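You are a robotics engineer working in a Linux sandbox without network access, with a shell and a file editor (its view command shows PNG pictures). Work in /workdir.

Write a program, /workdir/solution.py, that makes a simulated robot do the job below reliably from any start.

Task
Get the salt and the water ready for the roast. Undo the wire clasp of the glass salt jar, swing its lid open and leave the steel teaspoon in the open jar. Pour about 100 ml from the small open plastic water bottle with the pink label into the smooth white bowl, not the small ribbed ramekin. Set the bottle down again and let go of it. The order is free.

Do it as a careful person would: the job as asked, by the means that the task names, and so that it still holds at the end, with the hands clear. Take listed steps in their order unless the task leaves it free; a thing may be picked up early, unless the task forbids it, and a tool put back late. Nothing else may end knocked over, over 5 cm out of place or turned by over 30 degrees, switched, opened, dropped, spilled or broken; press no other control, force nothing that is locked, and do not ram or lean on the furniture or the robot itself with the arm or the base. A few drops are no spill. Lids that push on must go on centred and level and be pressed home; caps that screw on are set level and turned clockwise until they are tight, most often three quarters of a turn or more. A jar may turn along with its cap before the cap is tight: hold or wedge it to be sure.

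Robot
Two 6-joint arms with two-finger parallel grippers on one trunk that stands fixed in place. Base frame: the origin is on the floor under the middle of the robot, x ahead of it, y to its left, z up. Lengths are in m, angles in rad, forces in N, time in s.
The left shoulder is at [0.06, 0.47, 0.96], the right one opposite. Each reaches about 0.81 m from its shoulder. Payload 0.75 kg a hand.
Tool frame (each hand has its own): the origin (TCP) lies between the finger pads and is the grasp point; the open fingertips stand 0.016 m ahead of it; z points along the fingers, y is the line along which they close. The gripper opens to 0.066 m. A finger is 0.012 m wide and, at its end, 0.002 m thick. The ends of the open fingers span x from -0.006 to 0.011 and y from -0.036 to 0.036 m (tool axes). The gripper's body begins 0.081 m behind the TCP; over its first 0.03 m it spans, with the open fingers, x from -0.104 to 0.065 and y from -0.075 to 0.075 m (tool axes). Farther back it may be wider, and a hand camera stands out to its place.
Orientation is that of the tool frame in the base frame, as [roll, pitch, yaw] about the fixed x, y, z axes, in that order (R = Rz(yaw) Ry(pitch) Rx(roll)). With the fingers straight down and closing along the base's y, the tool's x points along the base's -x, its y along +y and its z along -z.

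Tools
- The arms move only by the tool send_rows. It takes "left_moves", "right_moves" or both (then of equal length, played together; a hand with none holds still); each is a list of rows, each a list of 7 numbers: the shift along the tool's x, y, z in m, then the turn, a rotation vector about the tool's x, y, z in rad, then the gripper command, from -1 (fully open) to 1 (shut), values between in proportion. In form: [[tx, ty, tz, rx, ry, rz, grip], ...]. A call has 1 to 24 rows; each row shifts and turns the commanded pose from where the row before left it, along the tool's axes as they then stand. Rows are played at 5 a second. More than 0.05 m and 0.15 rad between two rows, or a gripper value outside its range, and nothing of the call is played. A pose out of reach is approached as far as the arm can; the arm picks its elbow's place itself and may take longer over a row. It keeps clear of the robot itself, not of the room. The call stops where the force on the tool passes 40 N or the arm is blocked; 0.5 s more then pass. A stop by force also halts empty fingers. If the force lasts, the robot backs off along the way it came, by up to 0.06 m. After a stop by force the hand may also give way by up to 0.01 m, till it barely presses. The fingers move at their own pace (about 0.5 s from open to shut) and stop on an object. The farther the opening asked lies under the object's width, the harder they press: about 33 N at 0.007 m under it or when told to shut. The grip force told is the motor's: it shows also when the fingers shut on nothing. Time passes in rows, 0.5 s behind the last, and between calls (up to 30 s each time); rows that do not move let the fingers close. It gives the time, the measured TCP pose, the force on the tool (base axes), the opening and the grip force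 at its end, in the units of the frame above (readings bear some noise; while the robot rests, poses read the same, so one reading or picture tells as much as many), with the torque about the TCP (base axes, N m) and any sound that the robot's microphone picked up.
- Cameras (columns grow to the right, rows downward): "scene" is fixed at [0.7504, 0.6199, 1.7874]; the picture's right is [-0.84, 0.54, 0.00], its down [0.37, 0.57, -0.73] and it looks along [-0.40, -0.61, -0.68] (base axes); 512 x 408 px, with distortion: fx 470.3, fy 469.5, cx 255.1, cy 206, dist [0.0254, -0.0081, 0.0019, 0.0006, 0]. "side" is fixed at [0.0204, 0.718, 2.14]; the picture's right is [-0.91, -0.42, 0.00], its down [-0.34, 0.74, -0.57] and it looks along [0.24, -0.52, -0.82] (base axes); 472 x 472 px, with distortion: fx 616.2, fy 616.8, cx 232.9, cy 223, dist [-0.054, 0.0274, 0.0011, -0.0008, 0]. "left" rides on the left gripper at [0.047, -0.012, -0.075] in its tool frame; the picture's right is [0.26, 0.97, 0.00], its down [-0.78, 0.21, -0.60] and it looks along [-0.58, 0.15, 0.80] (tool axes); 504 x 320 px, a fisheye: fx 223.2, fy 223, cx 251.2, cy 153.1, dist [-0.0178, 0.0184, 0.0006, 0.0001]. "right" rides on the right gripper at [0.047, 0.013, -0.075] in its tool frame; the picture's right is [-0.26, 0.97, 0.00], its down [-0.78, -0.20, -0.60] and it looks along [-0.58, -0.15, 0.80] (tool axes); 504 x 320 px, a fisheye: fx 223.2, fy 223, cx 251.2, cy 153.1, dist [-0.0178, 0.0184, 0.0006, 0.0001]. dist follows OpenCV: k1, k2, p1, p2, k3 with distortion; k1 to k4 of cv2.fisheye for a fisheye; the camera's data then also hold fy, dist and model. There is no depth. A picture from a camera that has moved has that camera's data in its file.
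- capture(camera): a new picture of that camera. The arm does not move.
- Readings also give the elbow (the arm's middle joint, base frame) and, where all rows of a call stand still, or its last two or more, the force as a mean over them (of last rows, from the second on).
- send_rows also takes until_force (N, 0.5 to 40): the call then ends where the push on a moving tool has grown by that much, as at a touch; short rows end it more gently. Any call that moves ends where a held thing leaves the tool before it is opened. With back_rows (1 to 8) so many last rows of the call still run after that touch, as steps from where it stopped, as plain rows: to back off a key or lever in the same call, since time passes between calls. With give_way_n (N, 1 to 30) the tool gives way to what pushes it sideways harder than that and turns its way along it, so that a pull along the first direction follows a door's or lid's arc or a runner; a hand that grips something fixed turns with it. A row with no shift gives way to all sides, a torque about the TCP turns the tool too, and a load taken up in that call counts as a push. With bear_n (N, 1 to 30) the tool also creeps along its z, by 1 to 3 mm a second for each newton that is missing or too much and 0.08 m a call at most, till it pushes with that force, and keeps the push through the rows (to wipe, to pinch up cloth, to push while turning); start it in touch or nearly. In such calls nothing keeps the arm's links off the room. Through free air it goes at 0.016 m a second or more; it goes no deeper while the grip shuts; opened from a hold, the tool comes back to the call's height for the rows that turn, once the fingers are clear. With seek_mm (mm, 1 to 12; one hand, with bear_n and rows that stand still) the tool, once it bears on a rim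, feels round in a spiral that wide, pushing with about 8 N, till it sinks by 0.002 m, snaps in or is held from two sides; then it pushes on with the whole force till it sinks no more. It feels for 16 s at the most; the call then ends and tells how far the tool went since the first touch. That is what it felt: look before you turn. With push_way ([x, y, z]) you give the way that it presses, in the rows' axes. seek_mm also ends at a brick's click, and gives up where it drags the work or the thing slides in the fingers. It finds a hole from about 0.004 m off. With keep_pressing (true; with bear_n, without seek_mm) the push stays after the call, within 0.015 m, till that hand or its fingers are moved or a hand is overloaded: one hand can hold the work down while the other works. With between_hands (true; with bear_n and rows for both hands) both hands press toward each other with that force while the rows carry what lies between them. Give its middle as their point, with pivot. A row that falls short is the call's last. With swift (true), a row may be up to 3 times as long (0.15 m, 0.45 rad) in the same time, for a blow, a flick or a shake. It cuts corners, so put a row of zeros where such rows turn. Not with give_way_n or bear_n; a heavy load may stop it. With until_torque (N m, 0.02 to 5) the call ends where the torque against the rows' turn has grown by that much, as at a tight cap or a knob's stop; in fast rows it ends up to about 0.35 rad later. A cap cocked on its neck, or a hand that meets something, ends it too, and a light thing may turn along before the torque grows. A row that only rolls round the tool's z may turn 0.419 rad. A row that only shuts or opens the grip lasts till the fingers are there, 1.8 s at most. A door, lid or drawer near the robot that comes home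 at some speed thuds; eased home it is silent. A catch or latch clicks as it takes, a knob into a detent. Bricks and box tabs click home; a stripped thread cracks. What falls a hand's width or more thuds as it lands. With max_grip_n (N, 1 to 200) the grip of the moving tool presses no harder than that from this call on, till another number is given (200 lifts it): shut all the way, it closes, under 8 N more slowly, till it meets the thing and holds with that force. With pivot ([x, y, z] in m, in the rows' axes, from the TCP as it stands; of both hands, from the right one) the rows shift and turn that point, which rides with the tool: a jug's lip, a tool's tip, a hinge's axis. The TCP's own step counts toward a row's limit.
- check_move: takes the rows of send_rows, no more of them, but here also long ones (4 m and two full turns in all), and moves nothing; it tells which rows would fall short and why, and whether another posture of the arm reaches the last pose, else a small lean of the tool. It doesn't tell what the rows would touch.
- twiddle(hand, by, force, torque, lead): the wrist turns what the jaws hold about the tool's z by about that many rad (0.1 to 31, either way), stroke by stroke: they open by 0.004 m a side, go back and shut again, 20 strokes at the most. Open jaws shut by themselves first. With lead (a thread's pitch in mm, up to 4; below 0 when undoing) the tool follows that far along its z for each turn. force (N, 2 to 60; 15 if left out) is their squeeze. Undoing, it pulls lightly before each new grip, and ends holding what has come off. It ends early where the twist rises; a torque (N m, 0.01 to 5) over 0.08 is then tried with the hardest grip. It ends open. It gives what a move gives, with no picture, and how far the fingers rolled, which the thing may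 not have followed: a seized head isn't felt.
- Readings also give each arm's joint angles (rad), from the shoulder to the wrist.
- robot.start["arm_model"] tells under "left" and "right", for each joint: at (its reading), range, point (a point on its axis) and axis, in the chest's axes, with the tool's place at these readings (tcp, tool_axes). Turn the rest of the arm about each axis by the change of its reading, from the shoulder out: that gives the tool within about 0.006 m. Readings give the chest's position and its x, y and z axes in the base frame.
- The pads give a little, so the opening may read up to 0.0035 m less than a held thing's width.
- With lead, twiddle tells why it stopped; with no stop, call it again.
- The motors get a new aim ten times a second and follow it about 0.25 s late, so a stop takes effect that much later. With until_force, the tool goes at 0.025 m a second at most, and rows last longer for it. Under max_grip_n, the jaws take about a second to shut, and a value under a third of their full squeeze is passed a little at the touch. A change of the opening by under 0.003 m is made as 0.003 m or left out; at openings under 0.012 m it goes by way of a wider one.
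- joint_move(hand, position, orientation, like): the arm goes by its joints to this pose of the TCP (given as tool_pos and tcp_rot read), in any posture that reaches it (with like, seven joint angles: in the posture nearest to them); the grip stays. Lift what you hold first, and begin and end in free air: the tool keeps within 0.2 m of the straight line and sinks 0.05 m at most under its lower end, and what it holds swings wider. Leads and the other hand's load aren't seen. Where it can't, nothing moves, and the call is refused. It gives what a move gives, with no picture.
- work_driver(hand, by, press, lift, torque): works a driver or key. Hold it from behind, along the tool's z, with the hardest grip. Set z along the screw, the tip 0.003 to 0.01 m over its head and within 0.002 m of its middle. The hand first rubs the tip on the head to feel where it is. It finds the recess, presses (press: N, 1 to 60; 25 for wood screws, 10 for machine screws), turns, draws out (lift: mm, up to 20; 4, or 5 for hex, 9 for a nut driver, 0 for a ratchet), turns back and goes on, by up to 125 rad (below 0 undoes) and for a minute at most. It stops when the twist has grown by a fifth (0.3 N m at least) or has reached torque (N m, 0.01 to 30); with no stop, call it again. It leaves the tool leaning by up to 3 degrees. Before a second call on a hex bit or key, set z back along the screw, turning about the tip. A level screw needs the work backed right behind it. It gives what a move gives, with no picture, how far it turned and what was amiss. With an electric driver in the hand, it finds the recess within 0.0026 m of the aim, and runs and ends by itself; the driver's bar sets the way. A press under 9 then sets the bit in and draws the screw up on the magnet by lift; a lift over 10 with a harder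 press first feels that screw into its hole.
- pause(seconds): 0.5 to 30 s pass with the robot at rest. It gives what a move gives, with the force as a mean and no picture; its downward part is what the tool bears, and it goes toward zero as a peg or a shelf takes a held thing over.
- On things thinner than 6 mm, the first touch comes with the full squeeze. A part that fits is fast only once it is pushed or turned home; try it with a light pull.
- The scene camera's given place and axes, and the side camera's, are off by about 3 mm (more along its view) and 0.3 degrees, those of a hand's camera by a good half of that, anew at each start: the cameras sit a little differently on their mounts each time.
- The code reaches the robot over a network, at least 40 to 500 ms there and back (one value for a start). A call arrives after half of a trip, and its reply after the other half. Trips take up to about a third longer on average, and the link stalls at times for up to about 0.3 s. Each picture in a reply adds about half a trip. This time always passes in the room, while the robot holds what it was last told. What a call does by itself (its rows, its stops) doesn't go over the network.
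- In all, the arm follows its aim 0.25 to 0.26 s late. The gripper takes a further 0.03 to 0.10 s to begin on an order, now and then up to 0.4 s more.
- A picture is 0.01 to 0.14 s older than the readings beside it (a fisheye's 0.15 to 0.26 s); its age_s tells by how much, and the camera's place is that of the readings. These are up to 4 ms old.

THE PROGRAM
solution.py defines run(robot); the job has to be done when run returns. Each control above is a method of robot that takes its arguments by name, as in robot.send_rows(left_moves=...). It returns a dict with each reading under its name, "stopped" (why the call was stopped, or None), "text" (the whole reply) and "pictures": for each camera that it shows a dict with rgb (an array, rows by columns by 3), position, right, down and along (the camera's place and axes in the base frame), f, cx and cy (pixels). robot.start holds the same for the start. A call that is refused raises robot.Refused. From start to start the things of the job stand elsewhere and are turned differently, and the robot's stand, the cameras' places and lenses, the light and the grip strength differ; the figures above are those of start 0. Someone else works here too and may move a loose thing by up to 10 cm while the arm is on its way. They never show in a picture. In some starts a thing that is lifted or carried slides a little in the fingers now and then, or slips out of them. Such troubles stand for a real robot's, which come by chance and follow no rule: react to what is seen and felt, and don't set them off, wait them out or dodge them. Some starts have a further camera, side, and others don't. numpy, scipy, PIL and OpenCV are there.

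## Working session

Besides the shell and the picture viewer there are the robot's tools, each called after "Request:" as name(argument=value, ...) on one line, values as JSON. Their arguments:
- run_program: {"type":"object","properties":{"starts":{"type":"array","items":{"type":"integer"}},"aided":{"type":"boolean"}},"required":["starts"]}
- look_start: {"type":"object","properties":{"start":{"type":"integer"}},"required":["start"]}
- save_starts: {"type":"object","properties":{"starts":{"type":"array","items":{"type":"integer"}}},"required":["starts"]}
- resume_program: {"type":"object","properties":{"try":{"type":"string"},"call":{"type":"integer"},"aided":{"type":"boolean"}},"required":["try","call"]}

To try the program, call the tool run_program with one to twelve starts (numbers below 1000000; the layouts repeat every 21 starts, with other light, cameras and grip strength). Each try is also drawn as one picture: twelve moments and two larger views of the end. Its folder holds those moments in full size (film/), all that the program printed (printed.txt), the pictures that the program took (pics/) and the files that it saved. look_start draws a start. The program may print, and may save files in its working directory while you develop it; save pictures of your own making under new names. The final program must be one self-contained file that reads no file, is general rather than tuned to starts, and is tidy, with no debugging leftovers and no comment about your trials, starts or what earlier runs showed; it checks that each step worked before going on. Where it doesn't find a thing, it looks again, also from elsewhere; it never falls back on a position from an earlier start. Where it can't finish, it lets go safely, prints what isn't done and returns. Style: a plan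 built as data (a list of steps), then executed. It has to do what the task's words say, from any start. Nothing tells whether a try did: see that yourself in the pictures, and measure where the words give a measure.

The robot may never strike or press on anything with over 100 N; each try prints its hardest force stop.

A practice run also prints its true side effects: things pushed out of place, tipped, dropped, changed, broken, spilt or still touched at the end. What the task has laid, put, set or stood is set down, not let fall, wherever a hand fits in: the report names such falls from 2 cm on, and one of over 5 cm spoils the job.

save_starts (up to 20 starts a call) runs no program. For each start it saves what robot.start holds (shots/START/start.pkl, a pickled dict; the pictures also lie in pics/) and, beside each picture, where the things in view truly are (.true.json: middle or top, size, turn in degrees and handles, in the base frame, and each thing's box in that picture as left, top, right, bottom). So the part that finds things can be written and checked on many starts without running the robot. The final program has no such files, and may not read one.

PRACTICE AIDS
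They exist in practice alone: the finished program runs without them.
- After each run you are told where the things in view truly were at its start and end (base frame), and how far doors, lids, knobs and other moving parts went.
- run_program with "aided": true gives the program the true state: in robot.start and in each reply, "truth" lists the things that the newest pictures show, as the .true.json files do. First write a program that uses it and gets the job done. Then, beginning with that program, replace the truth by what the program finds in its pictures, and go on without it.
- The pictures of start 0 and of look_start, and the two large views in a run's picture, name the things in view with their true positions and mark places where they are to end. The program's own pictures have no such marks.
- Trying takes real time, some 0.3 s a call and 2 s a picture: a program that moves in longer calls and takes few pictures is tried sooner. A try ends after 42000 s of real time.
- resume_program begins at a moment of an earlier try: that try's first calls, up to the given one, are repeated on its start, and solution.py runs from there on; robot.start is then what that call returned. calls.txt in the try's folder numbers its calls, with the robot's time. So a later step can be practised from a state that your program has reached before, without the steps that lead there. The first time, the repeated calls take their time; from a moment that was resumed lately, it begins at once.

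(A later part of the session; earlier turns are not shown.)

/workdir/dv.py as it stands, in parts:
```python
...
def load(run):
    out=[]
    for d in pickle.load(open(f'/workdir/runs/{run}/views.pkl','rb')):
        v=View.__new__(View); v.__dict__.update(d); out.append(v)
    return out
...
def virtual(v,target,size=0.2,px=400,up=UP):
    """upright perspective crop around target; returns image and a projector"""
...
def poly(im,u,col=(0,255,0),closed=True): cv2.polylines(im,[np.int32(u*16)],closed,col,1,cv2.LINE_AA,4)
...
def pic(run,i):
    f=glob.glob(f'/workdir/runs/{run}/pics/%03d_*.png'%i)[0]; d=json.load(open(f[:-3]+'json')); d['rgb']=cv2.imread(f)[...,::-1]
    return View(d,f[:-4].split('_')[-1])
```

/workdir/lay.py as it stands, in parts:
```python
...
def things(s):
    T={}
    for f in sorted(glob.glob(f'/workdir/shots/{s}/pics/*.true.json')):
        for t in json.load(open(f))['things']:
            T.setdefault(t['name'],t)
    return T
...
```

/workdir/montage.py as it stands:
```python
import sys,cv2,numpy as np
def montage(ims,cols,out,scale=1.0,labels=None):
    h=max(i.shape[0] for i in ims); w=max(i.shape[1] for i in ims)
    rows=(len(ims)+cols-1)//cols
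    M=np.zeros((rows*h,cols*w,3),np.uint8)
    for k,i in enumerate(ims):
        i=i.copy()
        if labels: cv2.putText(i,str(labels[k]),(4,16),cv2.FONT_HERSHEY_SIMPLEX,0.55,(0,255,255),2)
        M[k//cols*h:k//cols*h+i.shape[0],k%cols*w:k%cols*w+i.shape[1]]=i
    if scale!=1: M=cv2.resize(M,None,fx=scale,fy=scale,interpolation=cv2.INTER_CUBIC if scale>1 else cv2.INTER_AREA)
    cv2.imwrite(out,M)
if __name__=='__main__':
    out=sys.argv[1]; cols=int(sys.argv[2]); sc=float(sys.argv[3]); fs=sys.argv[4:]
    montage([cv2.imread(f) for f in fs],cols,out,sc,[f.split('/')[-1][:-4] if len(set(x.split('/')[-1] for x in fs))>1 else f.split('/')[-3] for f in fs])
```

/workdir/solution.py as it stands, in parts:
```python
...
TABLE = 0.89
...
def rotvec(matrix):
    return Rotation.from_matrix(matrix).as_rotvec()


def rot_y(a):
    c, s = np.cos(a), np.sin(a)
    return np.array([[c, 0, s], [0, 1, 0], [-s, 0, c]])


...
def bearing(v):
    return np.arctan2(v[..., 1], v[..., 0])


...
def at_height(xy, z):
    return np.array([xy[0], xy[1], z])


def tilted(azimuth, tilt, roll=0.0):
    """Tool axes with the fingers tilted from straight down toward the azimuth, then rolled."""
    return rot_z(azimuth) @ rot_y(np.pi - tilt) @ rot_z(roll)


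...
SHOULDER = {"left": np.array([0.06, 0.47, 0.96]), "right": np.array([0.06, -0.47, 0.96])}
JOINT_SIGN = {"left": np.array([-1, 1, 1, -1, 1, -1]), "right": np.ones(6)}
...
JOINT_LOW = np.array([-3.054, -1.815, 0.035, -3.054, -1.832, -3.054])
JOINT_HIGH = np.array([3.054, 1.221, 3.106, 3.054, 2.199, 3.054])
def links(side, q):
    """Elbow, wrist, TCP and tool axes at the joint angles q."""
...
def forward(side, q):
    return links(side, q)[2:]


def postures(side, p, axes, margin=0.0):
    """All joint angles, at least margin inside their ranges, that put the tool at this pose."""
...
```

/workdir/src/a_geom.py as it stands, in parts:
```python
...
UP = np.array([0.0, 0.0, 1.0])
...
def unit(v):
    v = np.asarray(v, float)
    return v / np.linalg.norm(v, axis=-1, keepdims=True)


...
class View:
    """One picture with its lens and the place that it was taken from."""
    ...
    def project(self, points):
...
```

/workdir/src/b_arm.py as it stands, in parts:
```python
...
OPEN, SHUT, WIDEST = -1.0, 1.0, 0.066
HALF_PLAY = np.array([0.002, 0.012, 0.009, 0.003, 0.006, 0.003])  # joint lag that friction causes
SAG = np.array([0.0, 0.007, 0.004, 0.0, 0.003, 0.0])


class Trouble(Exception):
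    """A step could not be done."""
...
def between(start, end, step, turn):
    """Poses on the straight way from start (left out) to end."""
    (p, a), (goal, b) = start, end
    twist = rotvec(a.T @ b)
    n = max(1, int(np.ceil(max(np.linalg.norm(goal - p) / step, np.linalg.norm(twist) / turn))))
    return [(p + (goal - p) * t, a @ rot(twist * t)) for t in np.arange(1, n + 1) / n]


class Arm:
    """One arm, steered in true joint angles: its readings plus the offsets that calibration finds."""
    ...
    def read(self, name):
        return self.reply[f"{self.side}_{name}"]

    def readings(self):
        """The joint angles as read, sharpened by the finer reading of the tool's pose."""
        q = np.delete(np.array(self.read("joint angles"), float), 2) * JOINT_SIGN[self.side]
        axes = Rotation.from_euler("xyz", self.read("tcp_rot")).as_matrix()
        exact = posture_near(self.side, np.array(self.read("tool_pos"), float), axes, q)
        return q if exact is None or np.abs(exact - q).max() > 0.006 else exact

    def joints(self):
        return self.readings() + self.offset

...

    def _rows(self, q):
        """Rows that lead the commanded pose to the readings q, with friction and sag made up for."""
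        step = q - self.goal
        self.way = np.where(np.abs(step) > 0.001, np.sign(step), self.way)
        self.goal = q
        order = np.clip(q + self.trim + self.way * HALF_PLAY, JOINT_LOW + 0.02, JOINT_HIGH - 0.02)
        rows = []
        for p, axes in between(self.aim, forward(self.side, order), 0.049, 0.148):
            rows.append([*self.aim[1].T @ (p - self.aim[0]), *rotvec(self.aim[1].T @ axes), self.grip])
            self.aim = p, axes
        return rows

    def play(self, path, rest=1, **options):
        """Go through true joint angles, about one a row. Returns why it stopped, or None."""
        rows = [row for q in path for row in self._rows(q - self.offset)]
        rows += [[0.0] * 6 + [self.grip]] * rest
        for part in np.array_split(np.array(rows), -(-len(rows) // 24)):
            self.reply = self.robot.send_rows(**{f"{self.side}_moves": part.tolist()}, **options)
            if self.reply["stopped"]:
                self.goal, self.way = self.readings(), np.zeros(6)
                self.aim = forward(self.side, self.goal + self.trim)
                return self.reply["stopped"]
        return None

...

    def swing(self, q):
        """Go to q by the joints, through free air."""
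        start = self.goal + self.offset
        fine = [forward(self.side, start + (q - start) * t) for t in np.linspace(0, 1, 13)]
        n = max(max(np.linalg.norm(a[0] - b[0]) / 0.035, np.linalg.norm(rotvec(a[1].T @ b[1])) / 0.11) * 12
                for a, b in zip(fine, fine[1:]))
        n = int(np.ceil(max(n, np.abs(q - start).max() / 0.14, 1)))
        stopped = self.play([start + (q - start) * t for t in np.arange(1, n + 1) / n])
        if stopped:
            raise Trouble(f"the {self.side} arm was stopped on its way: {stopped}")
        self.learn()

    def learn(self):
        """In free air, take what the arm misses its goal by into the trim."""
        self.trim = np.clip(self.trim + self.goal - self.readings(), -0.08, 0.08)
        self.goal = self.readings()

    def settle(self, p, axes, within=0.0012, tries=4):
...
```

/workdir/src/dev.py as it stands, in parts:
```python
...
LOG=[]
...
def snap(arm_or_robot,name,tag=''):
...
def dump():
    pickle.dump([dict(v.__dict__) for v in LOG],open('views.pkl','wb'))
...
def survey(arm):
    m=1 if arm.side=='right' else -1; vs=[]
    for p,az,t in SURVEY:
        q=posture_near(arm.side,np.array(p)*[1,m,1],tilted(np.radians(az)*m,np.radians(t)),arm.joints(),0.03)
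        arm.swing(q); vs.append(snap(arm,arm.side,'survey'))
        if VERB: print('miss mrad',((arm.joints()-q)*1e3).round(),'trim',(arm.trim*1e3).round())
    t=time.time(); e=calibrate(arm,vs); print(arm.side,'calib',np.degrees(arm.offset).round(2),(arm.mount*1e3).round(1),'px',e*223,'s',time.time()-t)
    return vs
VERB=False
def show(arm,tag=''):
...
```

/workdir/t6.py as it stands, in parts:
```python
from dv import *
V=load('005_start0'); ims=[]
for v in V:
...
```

View /workdir/v/a.png

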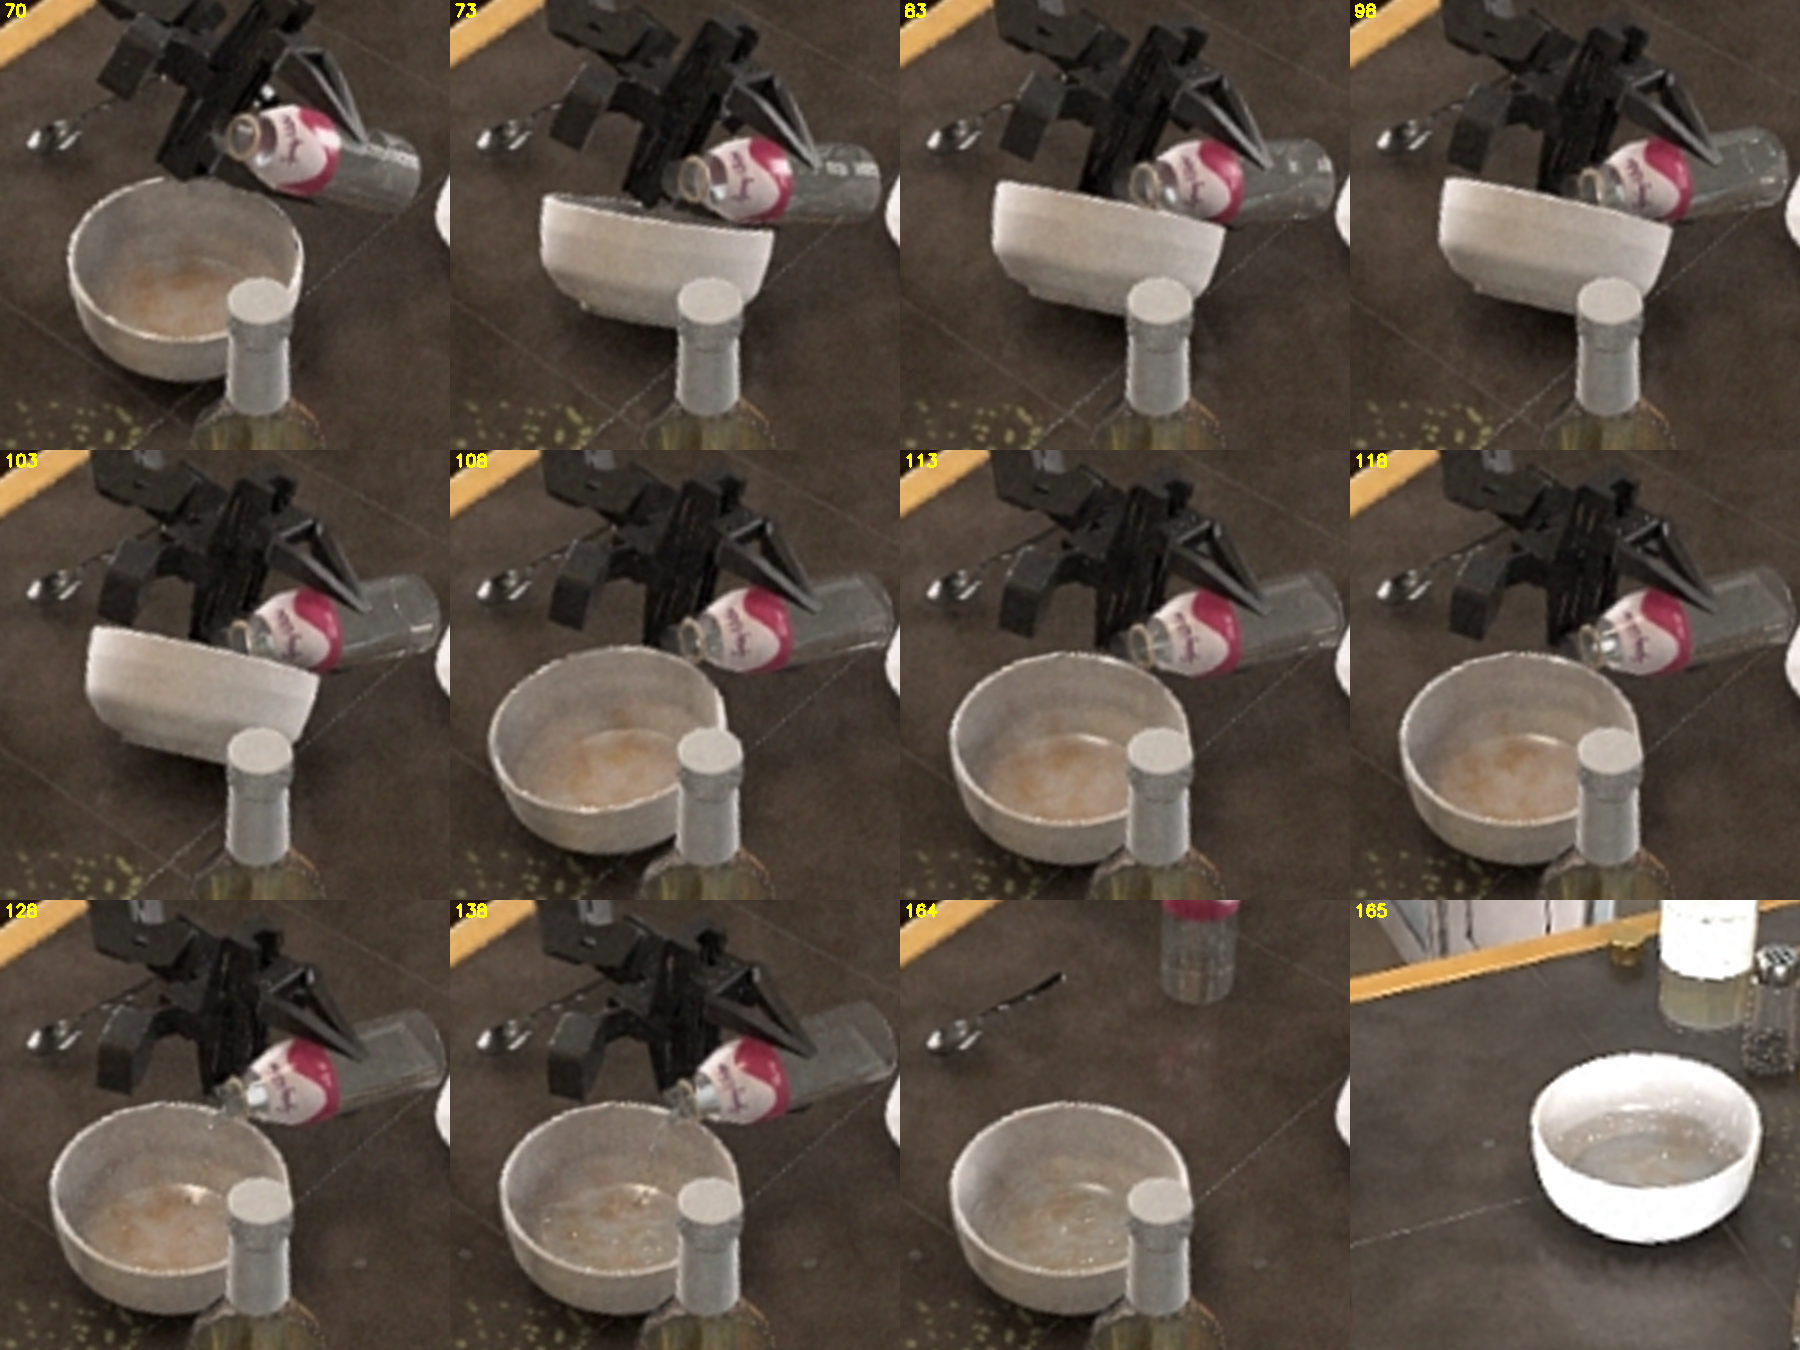

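```bash
cd /workdir
python3 - <<'E'
from dv import *
def ortho(v,b,px=5000):
    n=unit((b-v.p)*[1,1,0]); s=np.cross(n,UP); d=np.linalg.norm((b-v.p)[:2])
    r=(np.arange(400)-200)/px; z=(900-np.arange(950))/px
    a=np.arcsin(r/d)
    P=b+(r*np.cos(a))[None,:,None]*s-(r*np.sin(a))[None,:,None]*n+z[:,None,None]*UP
    u=v.project(P).astype(np.float32); im=cv2.remap(np.ascontiguousarray(v.rgb[...,::-1]),u[...,0],u[...,1],cv2.INTER_CUBIC)
    for k in range(0,950,50): im[k,::5]=(0,255,0); cv2.putText(im,str((900-k)//5),(0,k),0,.45,(0,255,255))
    for k in range(0,400,50): im[::5,k]=(0,255,0)
    return im
V=load('005_start0'); W=load('013_start14')
ims=[ortho(V[9],np.array([.371,.182,.89])),ortho(V[10],np.array([.371,.182,.89])),ortho(W[-1],np.array([.475,.311,.89])),ortho(W[-2],np.array([.475,.311,.89]))]
montage(ims,4,'v/a.png',1,list(range(4)))
E
```

```text
(no output)
```

View /workdir/v/a.png

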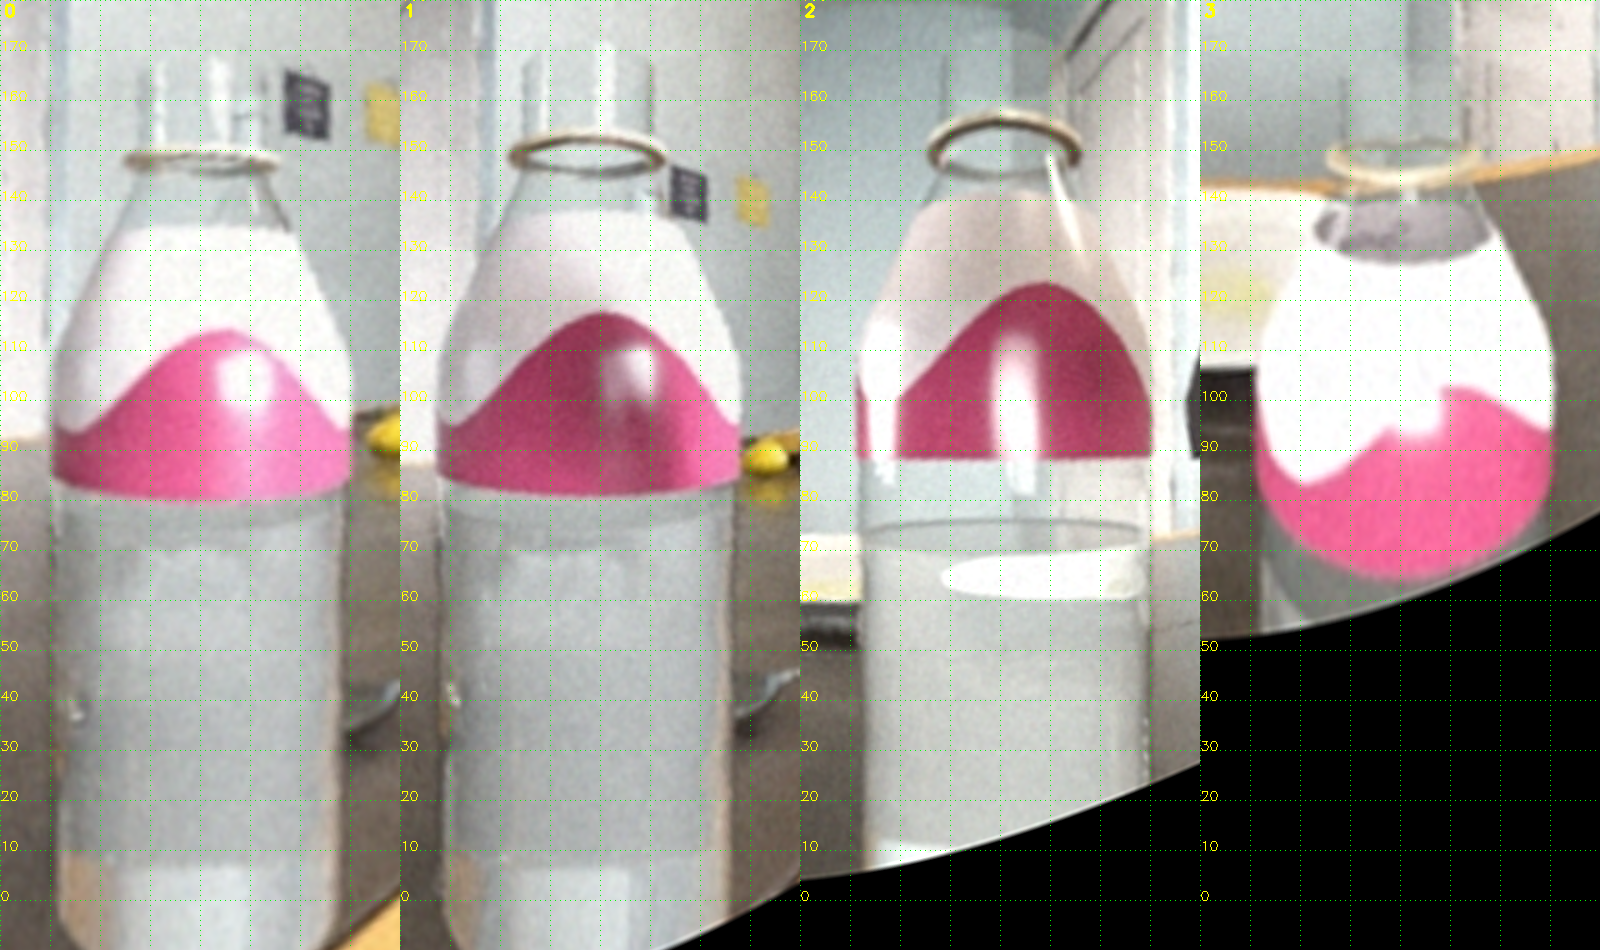

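```bash
cd /workdir
cat >> dv.py <<'E'
def shot(s):
    d=pickle.load(open(f'/workdir/shots/{s}/start.pkl','rb')); return {k:View(p,k) for k,p in d['pictures'].items()},d
E
python3 - <<'E'
from dv import *
ims=[]
X,Y=np.meshgrid(np.arange(1.0,.15,-.0028),np.arange(.6,-.65,-.0028),indexing='ij')
for s in (0,1,2,11,13,16,18,19,15,8,12,20):
    v=shot(s)[0]['side']; u=v.project(np.stack([X,Y,X*0+.93],-1)).astype(np.float32)
    im=cv2.remap(np.ascontiguousarray(v.rgb[...,::-1]),u[...,0],u[...,1],cv2.INTER_LINEAR)
    for x in (.4,.6,.8): im[int((1-x)/.0028),::4]=(0,255,0)
    for y in (-.4,-.2,0,.2,.4): im[::4,int((.6-y)/.0028)]=(0,255,0)
    ims.append(im)
montage(ims,4,'v/a.png',1,(0,1,2,11,13,16,18,19,15,8,12,20))
E
```

```text
(no output)
```

View /workdir/v/a.png

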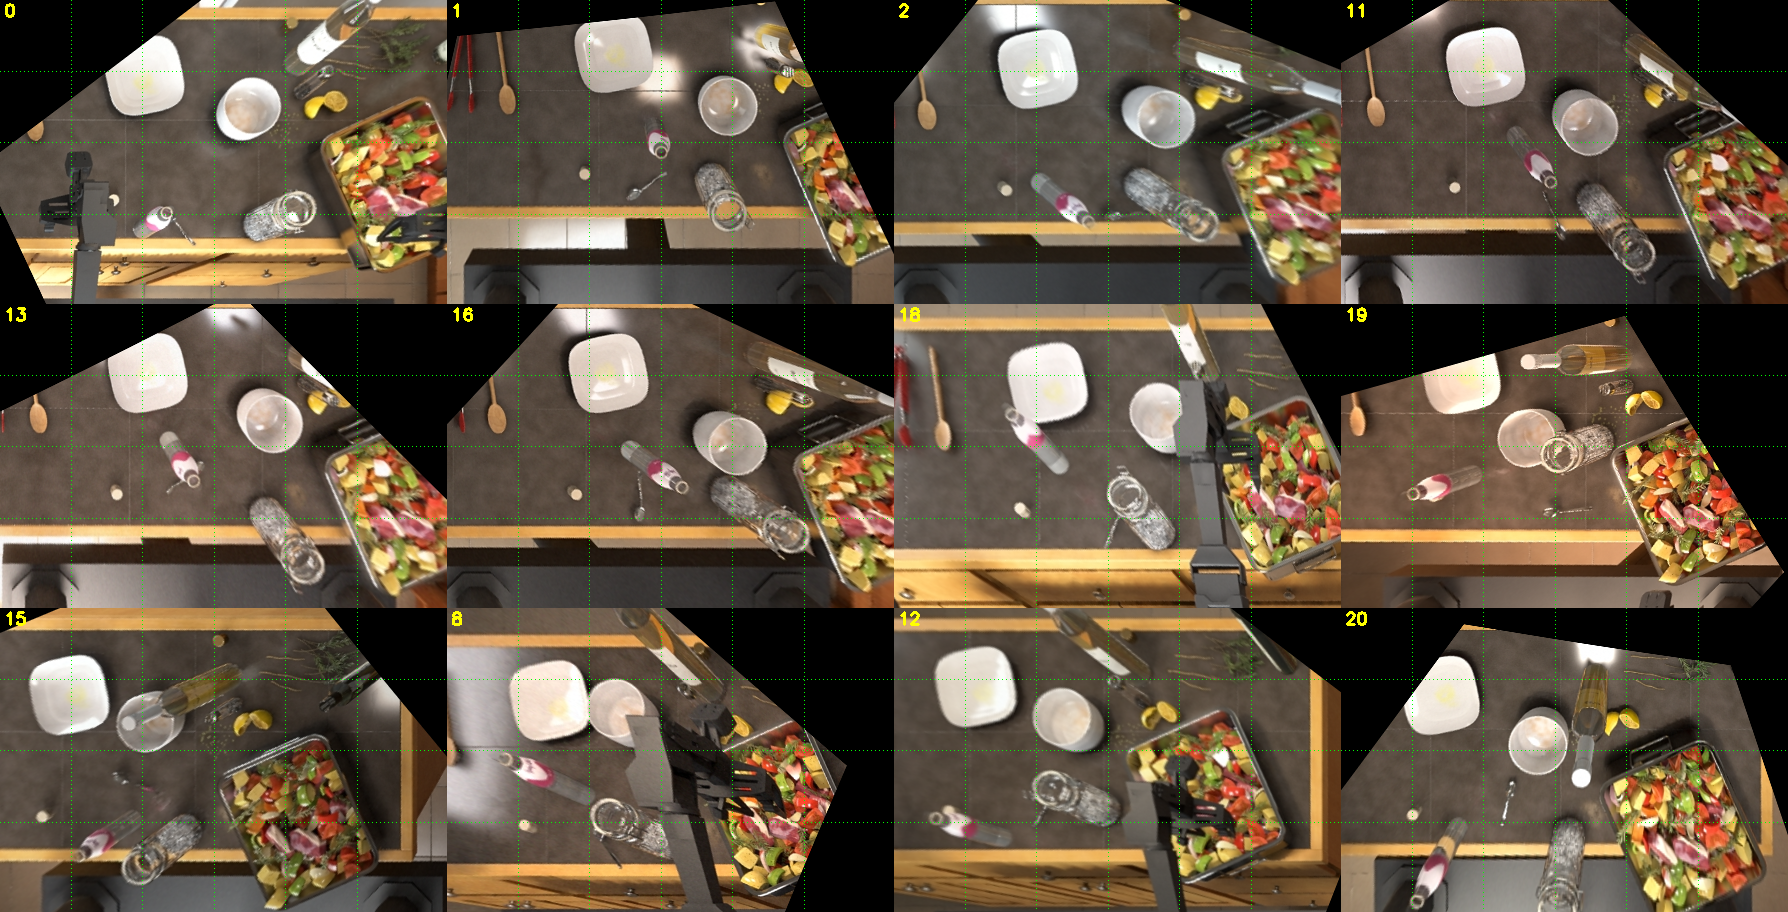

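```bash
cd /workdir
python3 - <<'E'
from dv import *
C=[]
for s in range(21):
    V,d=shot(s)
    for side in('left','right'):
        p=np.array(d[side+'_tool_pos']); A=Rotation.from_euler('xyz',d[side+'_tcp_rot']).as_matrix()
        for n in V:
            if n==side: continue
            v=V[n]; c=p-A[:,2]*.11; u=v.project(c); h,w=v.rgb.shape[:2]; dist=np.linalg.norm(c-v.p)
            if 50<u[0]<w-50 and 50<u[1]<h-50 and (c-v.p)@v.axes[:,2]>0: C.append((v.focus[0]/dist,s,side,n,unit(v.p-c)@A,v,p,A))
C.sort(key=lambda c:-c[0]); ims=[];lab=[]
for c in C[:12]:
    _,s,side,n,dirn,v,p,A=c
    im,pr=virtual(v,p-A[:,2]*.11,.32,450,up=-A[:,2]); im=(255*(im/255.)**.6).astype(np.uint8)
    for z in(-.081,):
        poly(im,pr(p+np.array([[-.104,-.075,z],[-.104,.075,z],[.065,.075,z],[.065,-.075,z]])@A.T))
    poly(im,pr(p+np.array([[0,0,0],[0,0,-.2]])@A.T),(255,0,0)); poly(im,pr(p+np.array([[0,0,-.081],[.065,0,-.081]])@A.T),(0,0,255))
    ims.append(im); lab.append(str(dirn.round(1)))
montage(ims,4,'v/a.png',1,lab)
E
```

```text
(no output)
```

View /workdir/v/a.png

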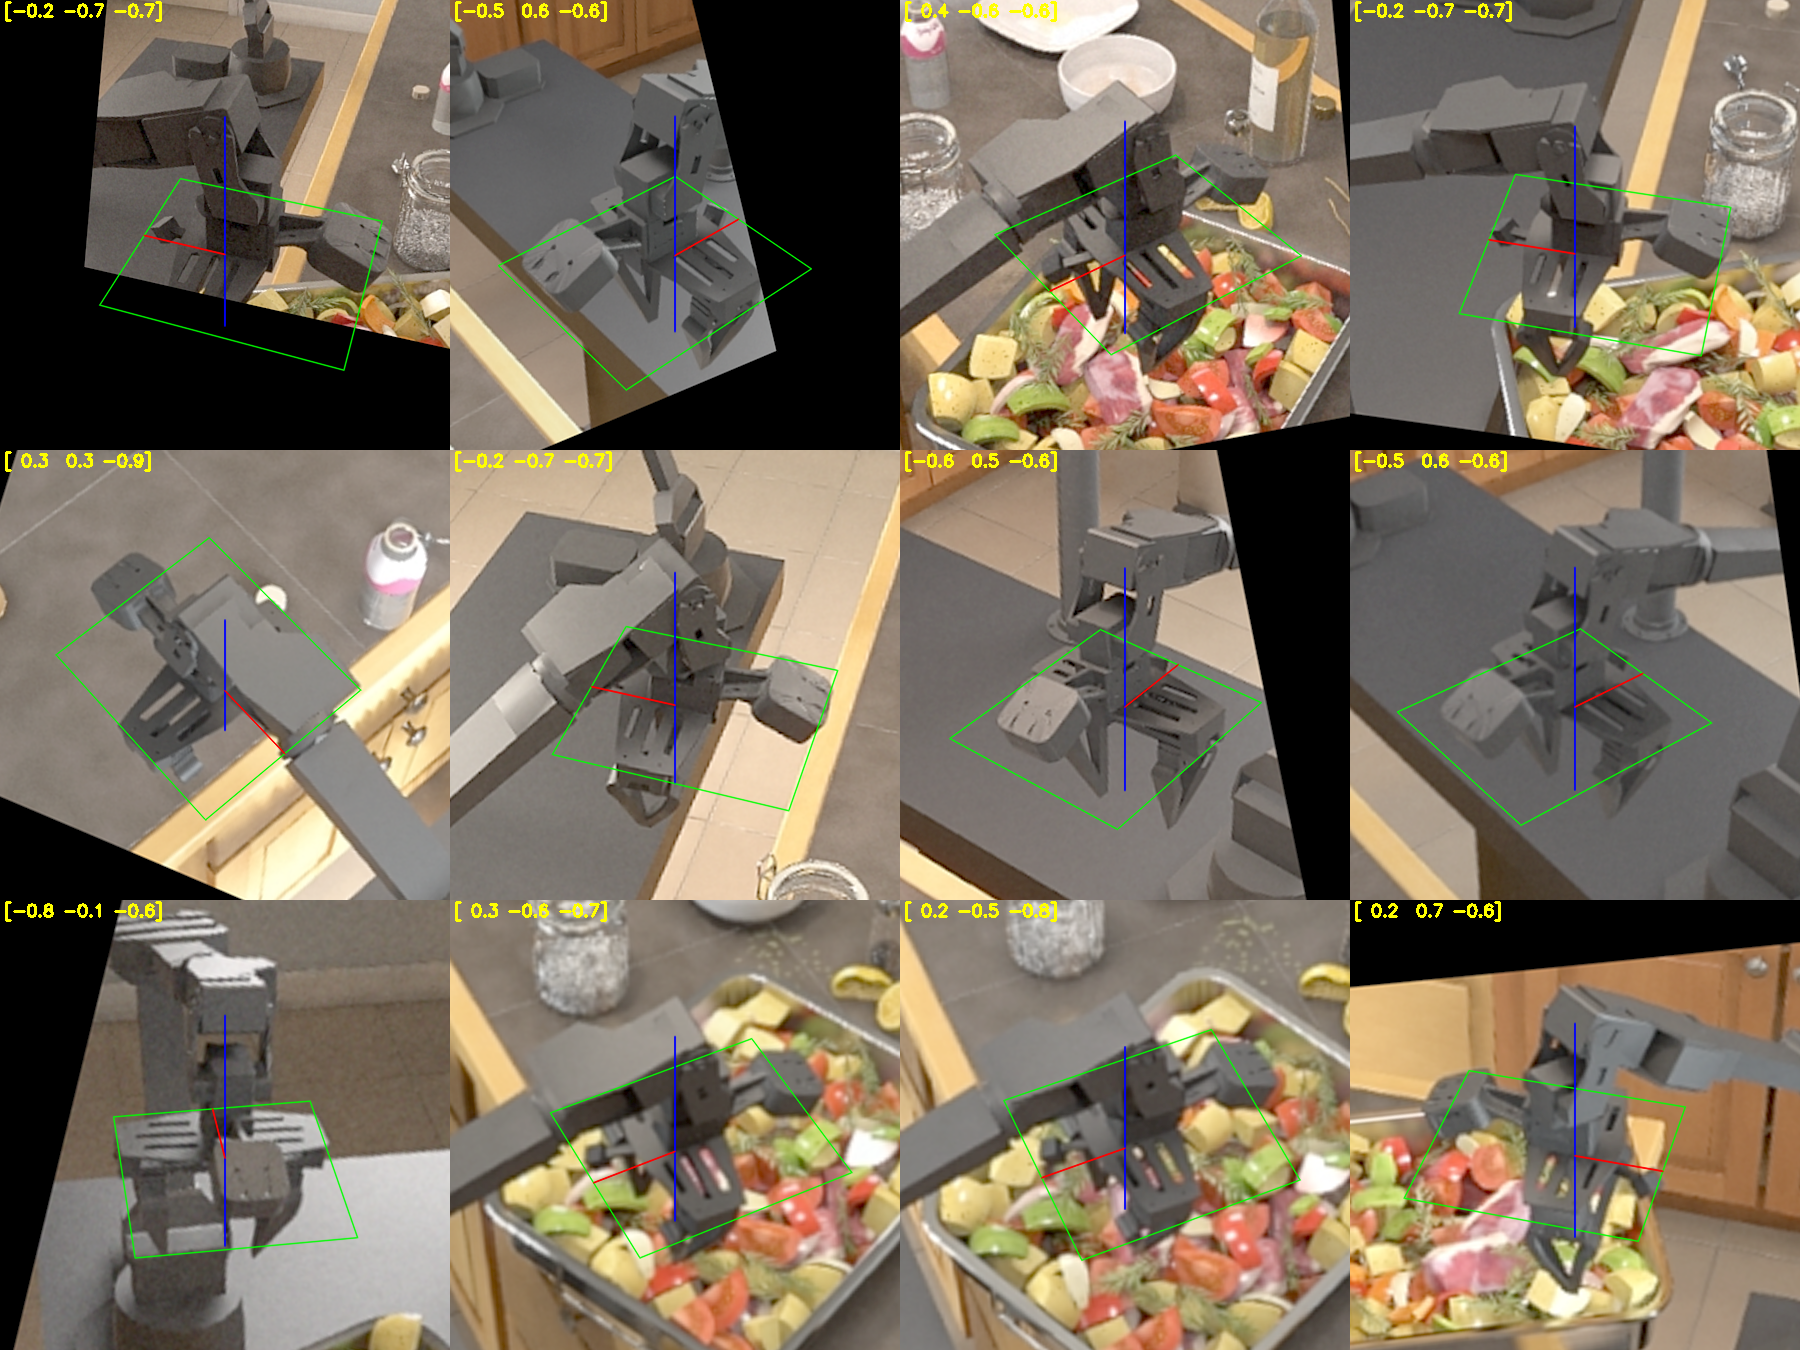

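```bash
cd /workdir && python3 - <<'E'
import re
s=open('src/b_arm.py').read()
a=s.index('    def _rows(self, q):'); b=s.index('    def play(self')
s=s[:a]+'''    def _order(self, q):
        """The joint command that brings the arm to q, with friction and sag made up for."""
        step = q - self.offset - self.goal
        self.way = np.where(np.abs(step) > 0.001, np.sign(step), self.way)
        self.goal = q - self.offset
        return np.clip(self.goal + self.trim + self.way * HALF_PLAY, JOINT_LOW + 0.02, JOINT_HIGH - 0.02)

    def _rows(self, q):
        rows = []
        for p, axes in between(self.aim, forward(self.side, self._order(q)), 0.049, 0.148):
            rows.append([*self.aim[1].T @ (p - self.aim[0]), *rotvec(self.aim[1].T @ axes), self.grip])
            self.aim = p, axes
        return rows

    def _stopped(self):
        if self.reply["stopped"]:
            self.goal, self.way = self.readings(), np.zeros(6)
            self.aim = forward(self.side, self.goal + self.trim)
        return self.reply["stopped"]

'''+s[b:]
s=s.replace('''self._rows(q - self.offset)]''','''self._rows(q)]''')
s=s.replace('''            if self.reply["stopped"]:
                self.goal, self.way = self.readings(), np.zeros(6)
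                self.aim = forward(self.side, self.goal + self.trim)
                return self.reply["stopped"]
''','''            if self._stopped():
                return self.reply["stopped"]
''')
a=s.index('    def swing(self, q):'); b=s.index('    def learn(self)')
s=s[:a]+'''    def swing(self, q):
        """Go to q by the joints, through free air."""
        start = self.goal + self.offset
        n = int(np.ceil(np.abs((q - start) / LONGEST_SWING).max())) or 1
        for t in np.arange(1, n + 1) / n:
            order = self._order(start + (q - start) * t)
            self.aim = forward(self.side, order)
            self.reply = self.robot.joint_move(
                hand=self.side, position=self.aim[0].tolist(),
                orientation=Rotation.from_matrix(self.aim[1]).as_euler("xyz").tolist(),
                like=np.insert(order * JOINT_SIGN[self.side], 2, 0.0).tolist())
            if self._stopped():
                raise Trouble(f"the {self.side} arm was stopped on its way: {self.reply['stopped']}")
        self.play([])
        self.learn()

'''+s[b:]
s=s.replace("SAG = np.array([0.0, 0.007, 0.004, 0.0, 0.003, 0.0])\n","SAG = np.array([0.0, 0.007, 0.004, 0.0, 0.003, 0.0])\nLONGEST_SWING = np.array([0.8, 0.6, 0.7, 1.0, 0.8, 1.5])\n")
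open('src/b_arm.py','w').write(s)
E
cat > src/d_room.py <<'E'
# ---------------------------------------------------------------- keeping clear of things

# Balls (x, y, z, radius) in tool axes that cover the hand, and one finger from its pad outward.
HAND_BALLS = np.array([[-0.082, 0, -0.105, 0.03], [-0.045, 0, -0.118, 0.022], [0.047, 0, -0.082, 0.024],
                       [0.012, 0.058, -0.085, 0.026], [0.012, -0.058, -0.085, 0.026],
                       [0.012, 0.025, -0.09, 0.03], [0.012, -0.025, -0.09, 0.03],
                       [0, 0, -0.12, 0.034], [0, 0, -0.16, 0.034], [0, 0, -0.2, 0.042]])
FINGER_BALLS = np.array([[0.008, 0.012, -0.05, 0.021], [0.006, 0.007, -0.025, 0.014],
                         [0.005, 0.003, -0.005, 0.009], [0.004, 0.001, 0.011, 0.006]])
FINGERTIP = np.array([0.004, 0.0, 0.016])
NOTHING = np.zeros((0, 4))
BACK_ROW = 0.79  # tall things stand beyond this x
EYE = np.array([0.0474, 0.0, -0.0757])


def placed(balls, p, axes):
    return np.column_stack([p + balls[:, :3] @ axes.T, balls[:, 3]])


def finger_balls(gap):
    one = FINGER_BALLS + [0, gap / 2, 0, 0]
    return np.vstack([one, one * [1, -1, 1, 1]])


def roomy(q):
    """How far the wrist is from its straight posture, in which the hand cannot be steered finely."""
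    return abs(q[4])


class Room:
    """What stands on the counter, each thing as upright posts (x, y, radius, top)."""

    def __init__(self):
        self.posts = {}

    def gaps(self, balls, skip=()):
        """The least room between the balls and anything but the skipped things."""
        posts = np.vstack([NOTHING, *(p for name, p in self.posts.items() if name not in skip)])
        aside = np.hypot(balls[:, None, 0] - posts[:, 0], balls[:, None, 1] - posts[:, 1]) - posts[:, 2]
        above = balls[:, None, 2] - posts[:, 3]
        apart = np.hypot(np.maximum(aside, 0), np.maximum(above, 0)) + np.minimum(np.maximum(aside, above), 0)
        apart = np.minimum(apart.min(1, initial=1.0), BACK_ROW - balls[:, 0])
        if "counter" not in skip:
            apart = np.minimum(apart, balls[:, 2] - TABLE)
        return (apart - balls[:, 3]).min()

    def clearance(self, side, q, gap=WIDEST, load=NOTHING, touch=()):
        """The arm's least room. Its fingers and its load may touch the things named."""
        elbow, wrist, p, axes = links(side, q)
        forearm = np.column_stack([np.linspace(elbow, wrist, 7)[:-1], np.full(6, 0.036)])
        body = np.vstack([forearm, placed(HAND_BALLS, p, axes)])
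        ends = placed(np.vstack([finger_balls(gap), load]), p, axes)
        return min(self.gaps(body), self.gaps(ends, touch)) if touch else self.gaps(np.vstack([body, ends]))

    def route(self, side, start, goal, gap=WIDEST, load=NOTHING, upright=None):
        """Postures to swing through from start to goal. upright is a tool direction to keep pointing up."""
        ends = [self.clearance(side, q, gap, load) for q in (start, goal)]

        def free(a, b):
            for q in np.linspace(a, b, 2 + int(np.abs((b - a) / LONGEST_SWING).max() * 16)):
                need = min(0.03, *(room - 0.003 + 0.02 * np.abs(q - end).max() for room, end in zip(ends, (start, goal))))
                if self.clearance(side, q, gap, load) < need:
                    return False
                if upright is not None and (forward(side, q)[1] @ upright)[2] < 0.6:
                    return False
            return True

        def raised(q, by):
            lift = np.array([0, -by, 0, 0, 0.5 * by * np.cos(q[3]) * (upright is not None), 0])
            return np.clip(q + lift, JOINT_LOW + 0.05, JOINT_HIGH - 0.05)

        for first, second in sorted(itertools.product((0, 0.12, 0.25, 0.45, 0.7), repeat=2), key=sum):
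            way = [start, *([raised(start, first)] if first else []), *([raised(goal, second)] if second else []), goal]
            if all(free(a, b) for a, b in zip(way, way[1:])):
                return way[1:]
        raise Trouble(f"the {side} arm has no free way to where it is needed")

    def viewpoint(self, side, like, target, distance, elevation, azimuth):
        """A posture that shows the target between the open fingers, from about that direction."""
        sight = np.array([-np.sin(0.72), 0, np.cos(0.72)])
        options = []
        for turn, drop, roll in itertools.product(np.radians([0, 20, -20, 45, -45, 75, -75]),
                                                  np.radians([0, 12, -12, 25, 40]), np.radians(range(-180, 180, 30))):
            height = min(elevation - drop, np.pi / 2)
            axes = tilted(azimuth + turn + np.pi, np.pi / 2 - height, roll) @ rot_y(0.72)
            p = target - axes @ (EYE + distance * sight)
            options += [(abs(turn) * np.cos(elevation) + abs(drop) + 0.04 * np.abs(q - like).sum(), q)
                        for q in postures(side, p, axes, 0.08) if roomy(q) > 0.15]
        return next((q for _, q in sorted(options, key=lambda o: o[0]) if self.clearance(side, q) > 0.025), None)


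E
cat >> src/dev.py <<'E'
def truth_all(robot):
    return {t['name']:t for t in robot.start['truth']}
def truth_room(T):
    room=Room()
    for n,k,r,top in(('salt jar','jar',.066,1.055),('water bottle','bottle',.03,1.055),('white bowl','bowl',.078,.96)):
        room.posts[k]=np.array([[*T[n]['centre'][:2],r,top]])
    return room
def go(room,arm,q):
    for w in room.route(arm.side,arm.joints(),q): arm.swing(w)
PARK=np.array([0.0,-0.75,1.75,0,1.75,0])
E
cat > mk.sh <<'E'
#!/bin/bash
# usage: mk.sh exp.py [last module letter] -> solution.py from src modules + dev helpers + experiment
cat src/[a-${2:-d}]_*.py src/dev.py $1 > solution.py
E
cat > e12.py <<'E'
def run(robot):
    T=truth_all(robot); room=truth_room(T); arms={s:Arm(robot,s) for s in('left','right')}
    for n in ('scene','side'):
        if n in robot.start['pictures']:
            v=View(robot.start['pictures'][n],n); v.tag='start'; v.truth=robot.start['truth']; LOG.append(v)
    for a in arms.values(): go(room,a,PARK)
    for n in ('scene','side'):
        if n in robot.start['pictures']: snap(robot,n,'parked')
    for a in arms.values():
        survey(a); go(room,a,PARK)
    for v in LOG:
        for t in v.truth or []: T[t['name']]=t
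    room=truth_room(T)
    W={'salt jar':(1.03,.17,((88,0),(65,-100),(65,100),(65,0),(40,-50),(40,50))),'teaspoon':(.895,.2,((80,0),(55,-60),(55,60))),'water bottle':(.99,.2,((40,-45),(40,45))),'white bowl':(.95,.27,((55,-30),(55,30)))}
    near=lambda n:min(arms,key=lambda s:np.linalg.norm((T[n]['centre']-SHOULDER[s])[:2]))
    for s,a in arms.items():
        for n,(z,d,dirs) in W.items():
            if n not in T or near(n)!=s: continue
            c=at_height(T[n]['centre'],z)
            for el,az in dirs:
                q=room.viewpoint(s,a.joints(),c,d,np.radians(el),bearing(SHOULDER[s]-c)+np.radians(az))
                if q is None: print('no view',n,el,az); continue
                t=a.reply['time']; go(room,a,q); v=snap(a,s,n); e=np.abs(a.joints()-q).max()
                if e>.04 or VERB: print(n,el,az,'miss',(a.joints()-q).round(3),q.round(2),'t',round(a.reply['time']-t,1))
        go(room,a,PARK)
    pickle.dump({s:(a.offset,a.mount) for s,a in arms.items()},open('cal.pkl','wb'))
    dump()
E
./mk.sh e12.py; python3 - <<'E'
from dv import *
print(forward('left',np.array([0.0,-0.75,1.75,0,1.75,0])))
E
sed -i 's/^VERB=False/VERB=True/' solution.py
```

```text
(array([0.2279, 0.47  , 1.1973]), array([[-0.9243,  0.    ,  0.3817],
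       [ 0.    ,  1.    ,  0.    ],
       [-0.3817,  0.    , -0.9243]]))
```

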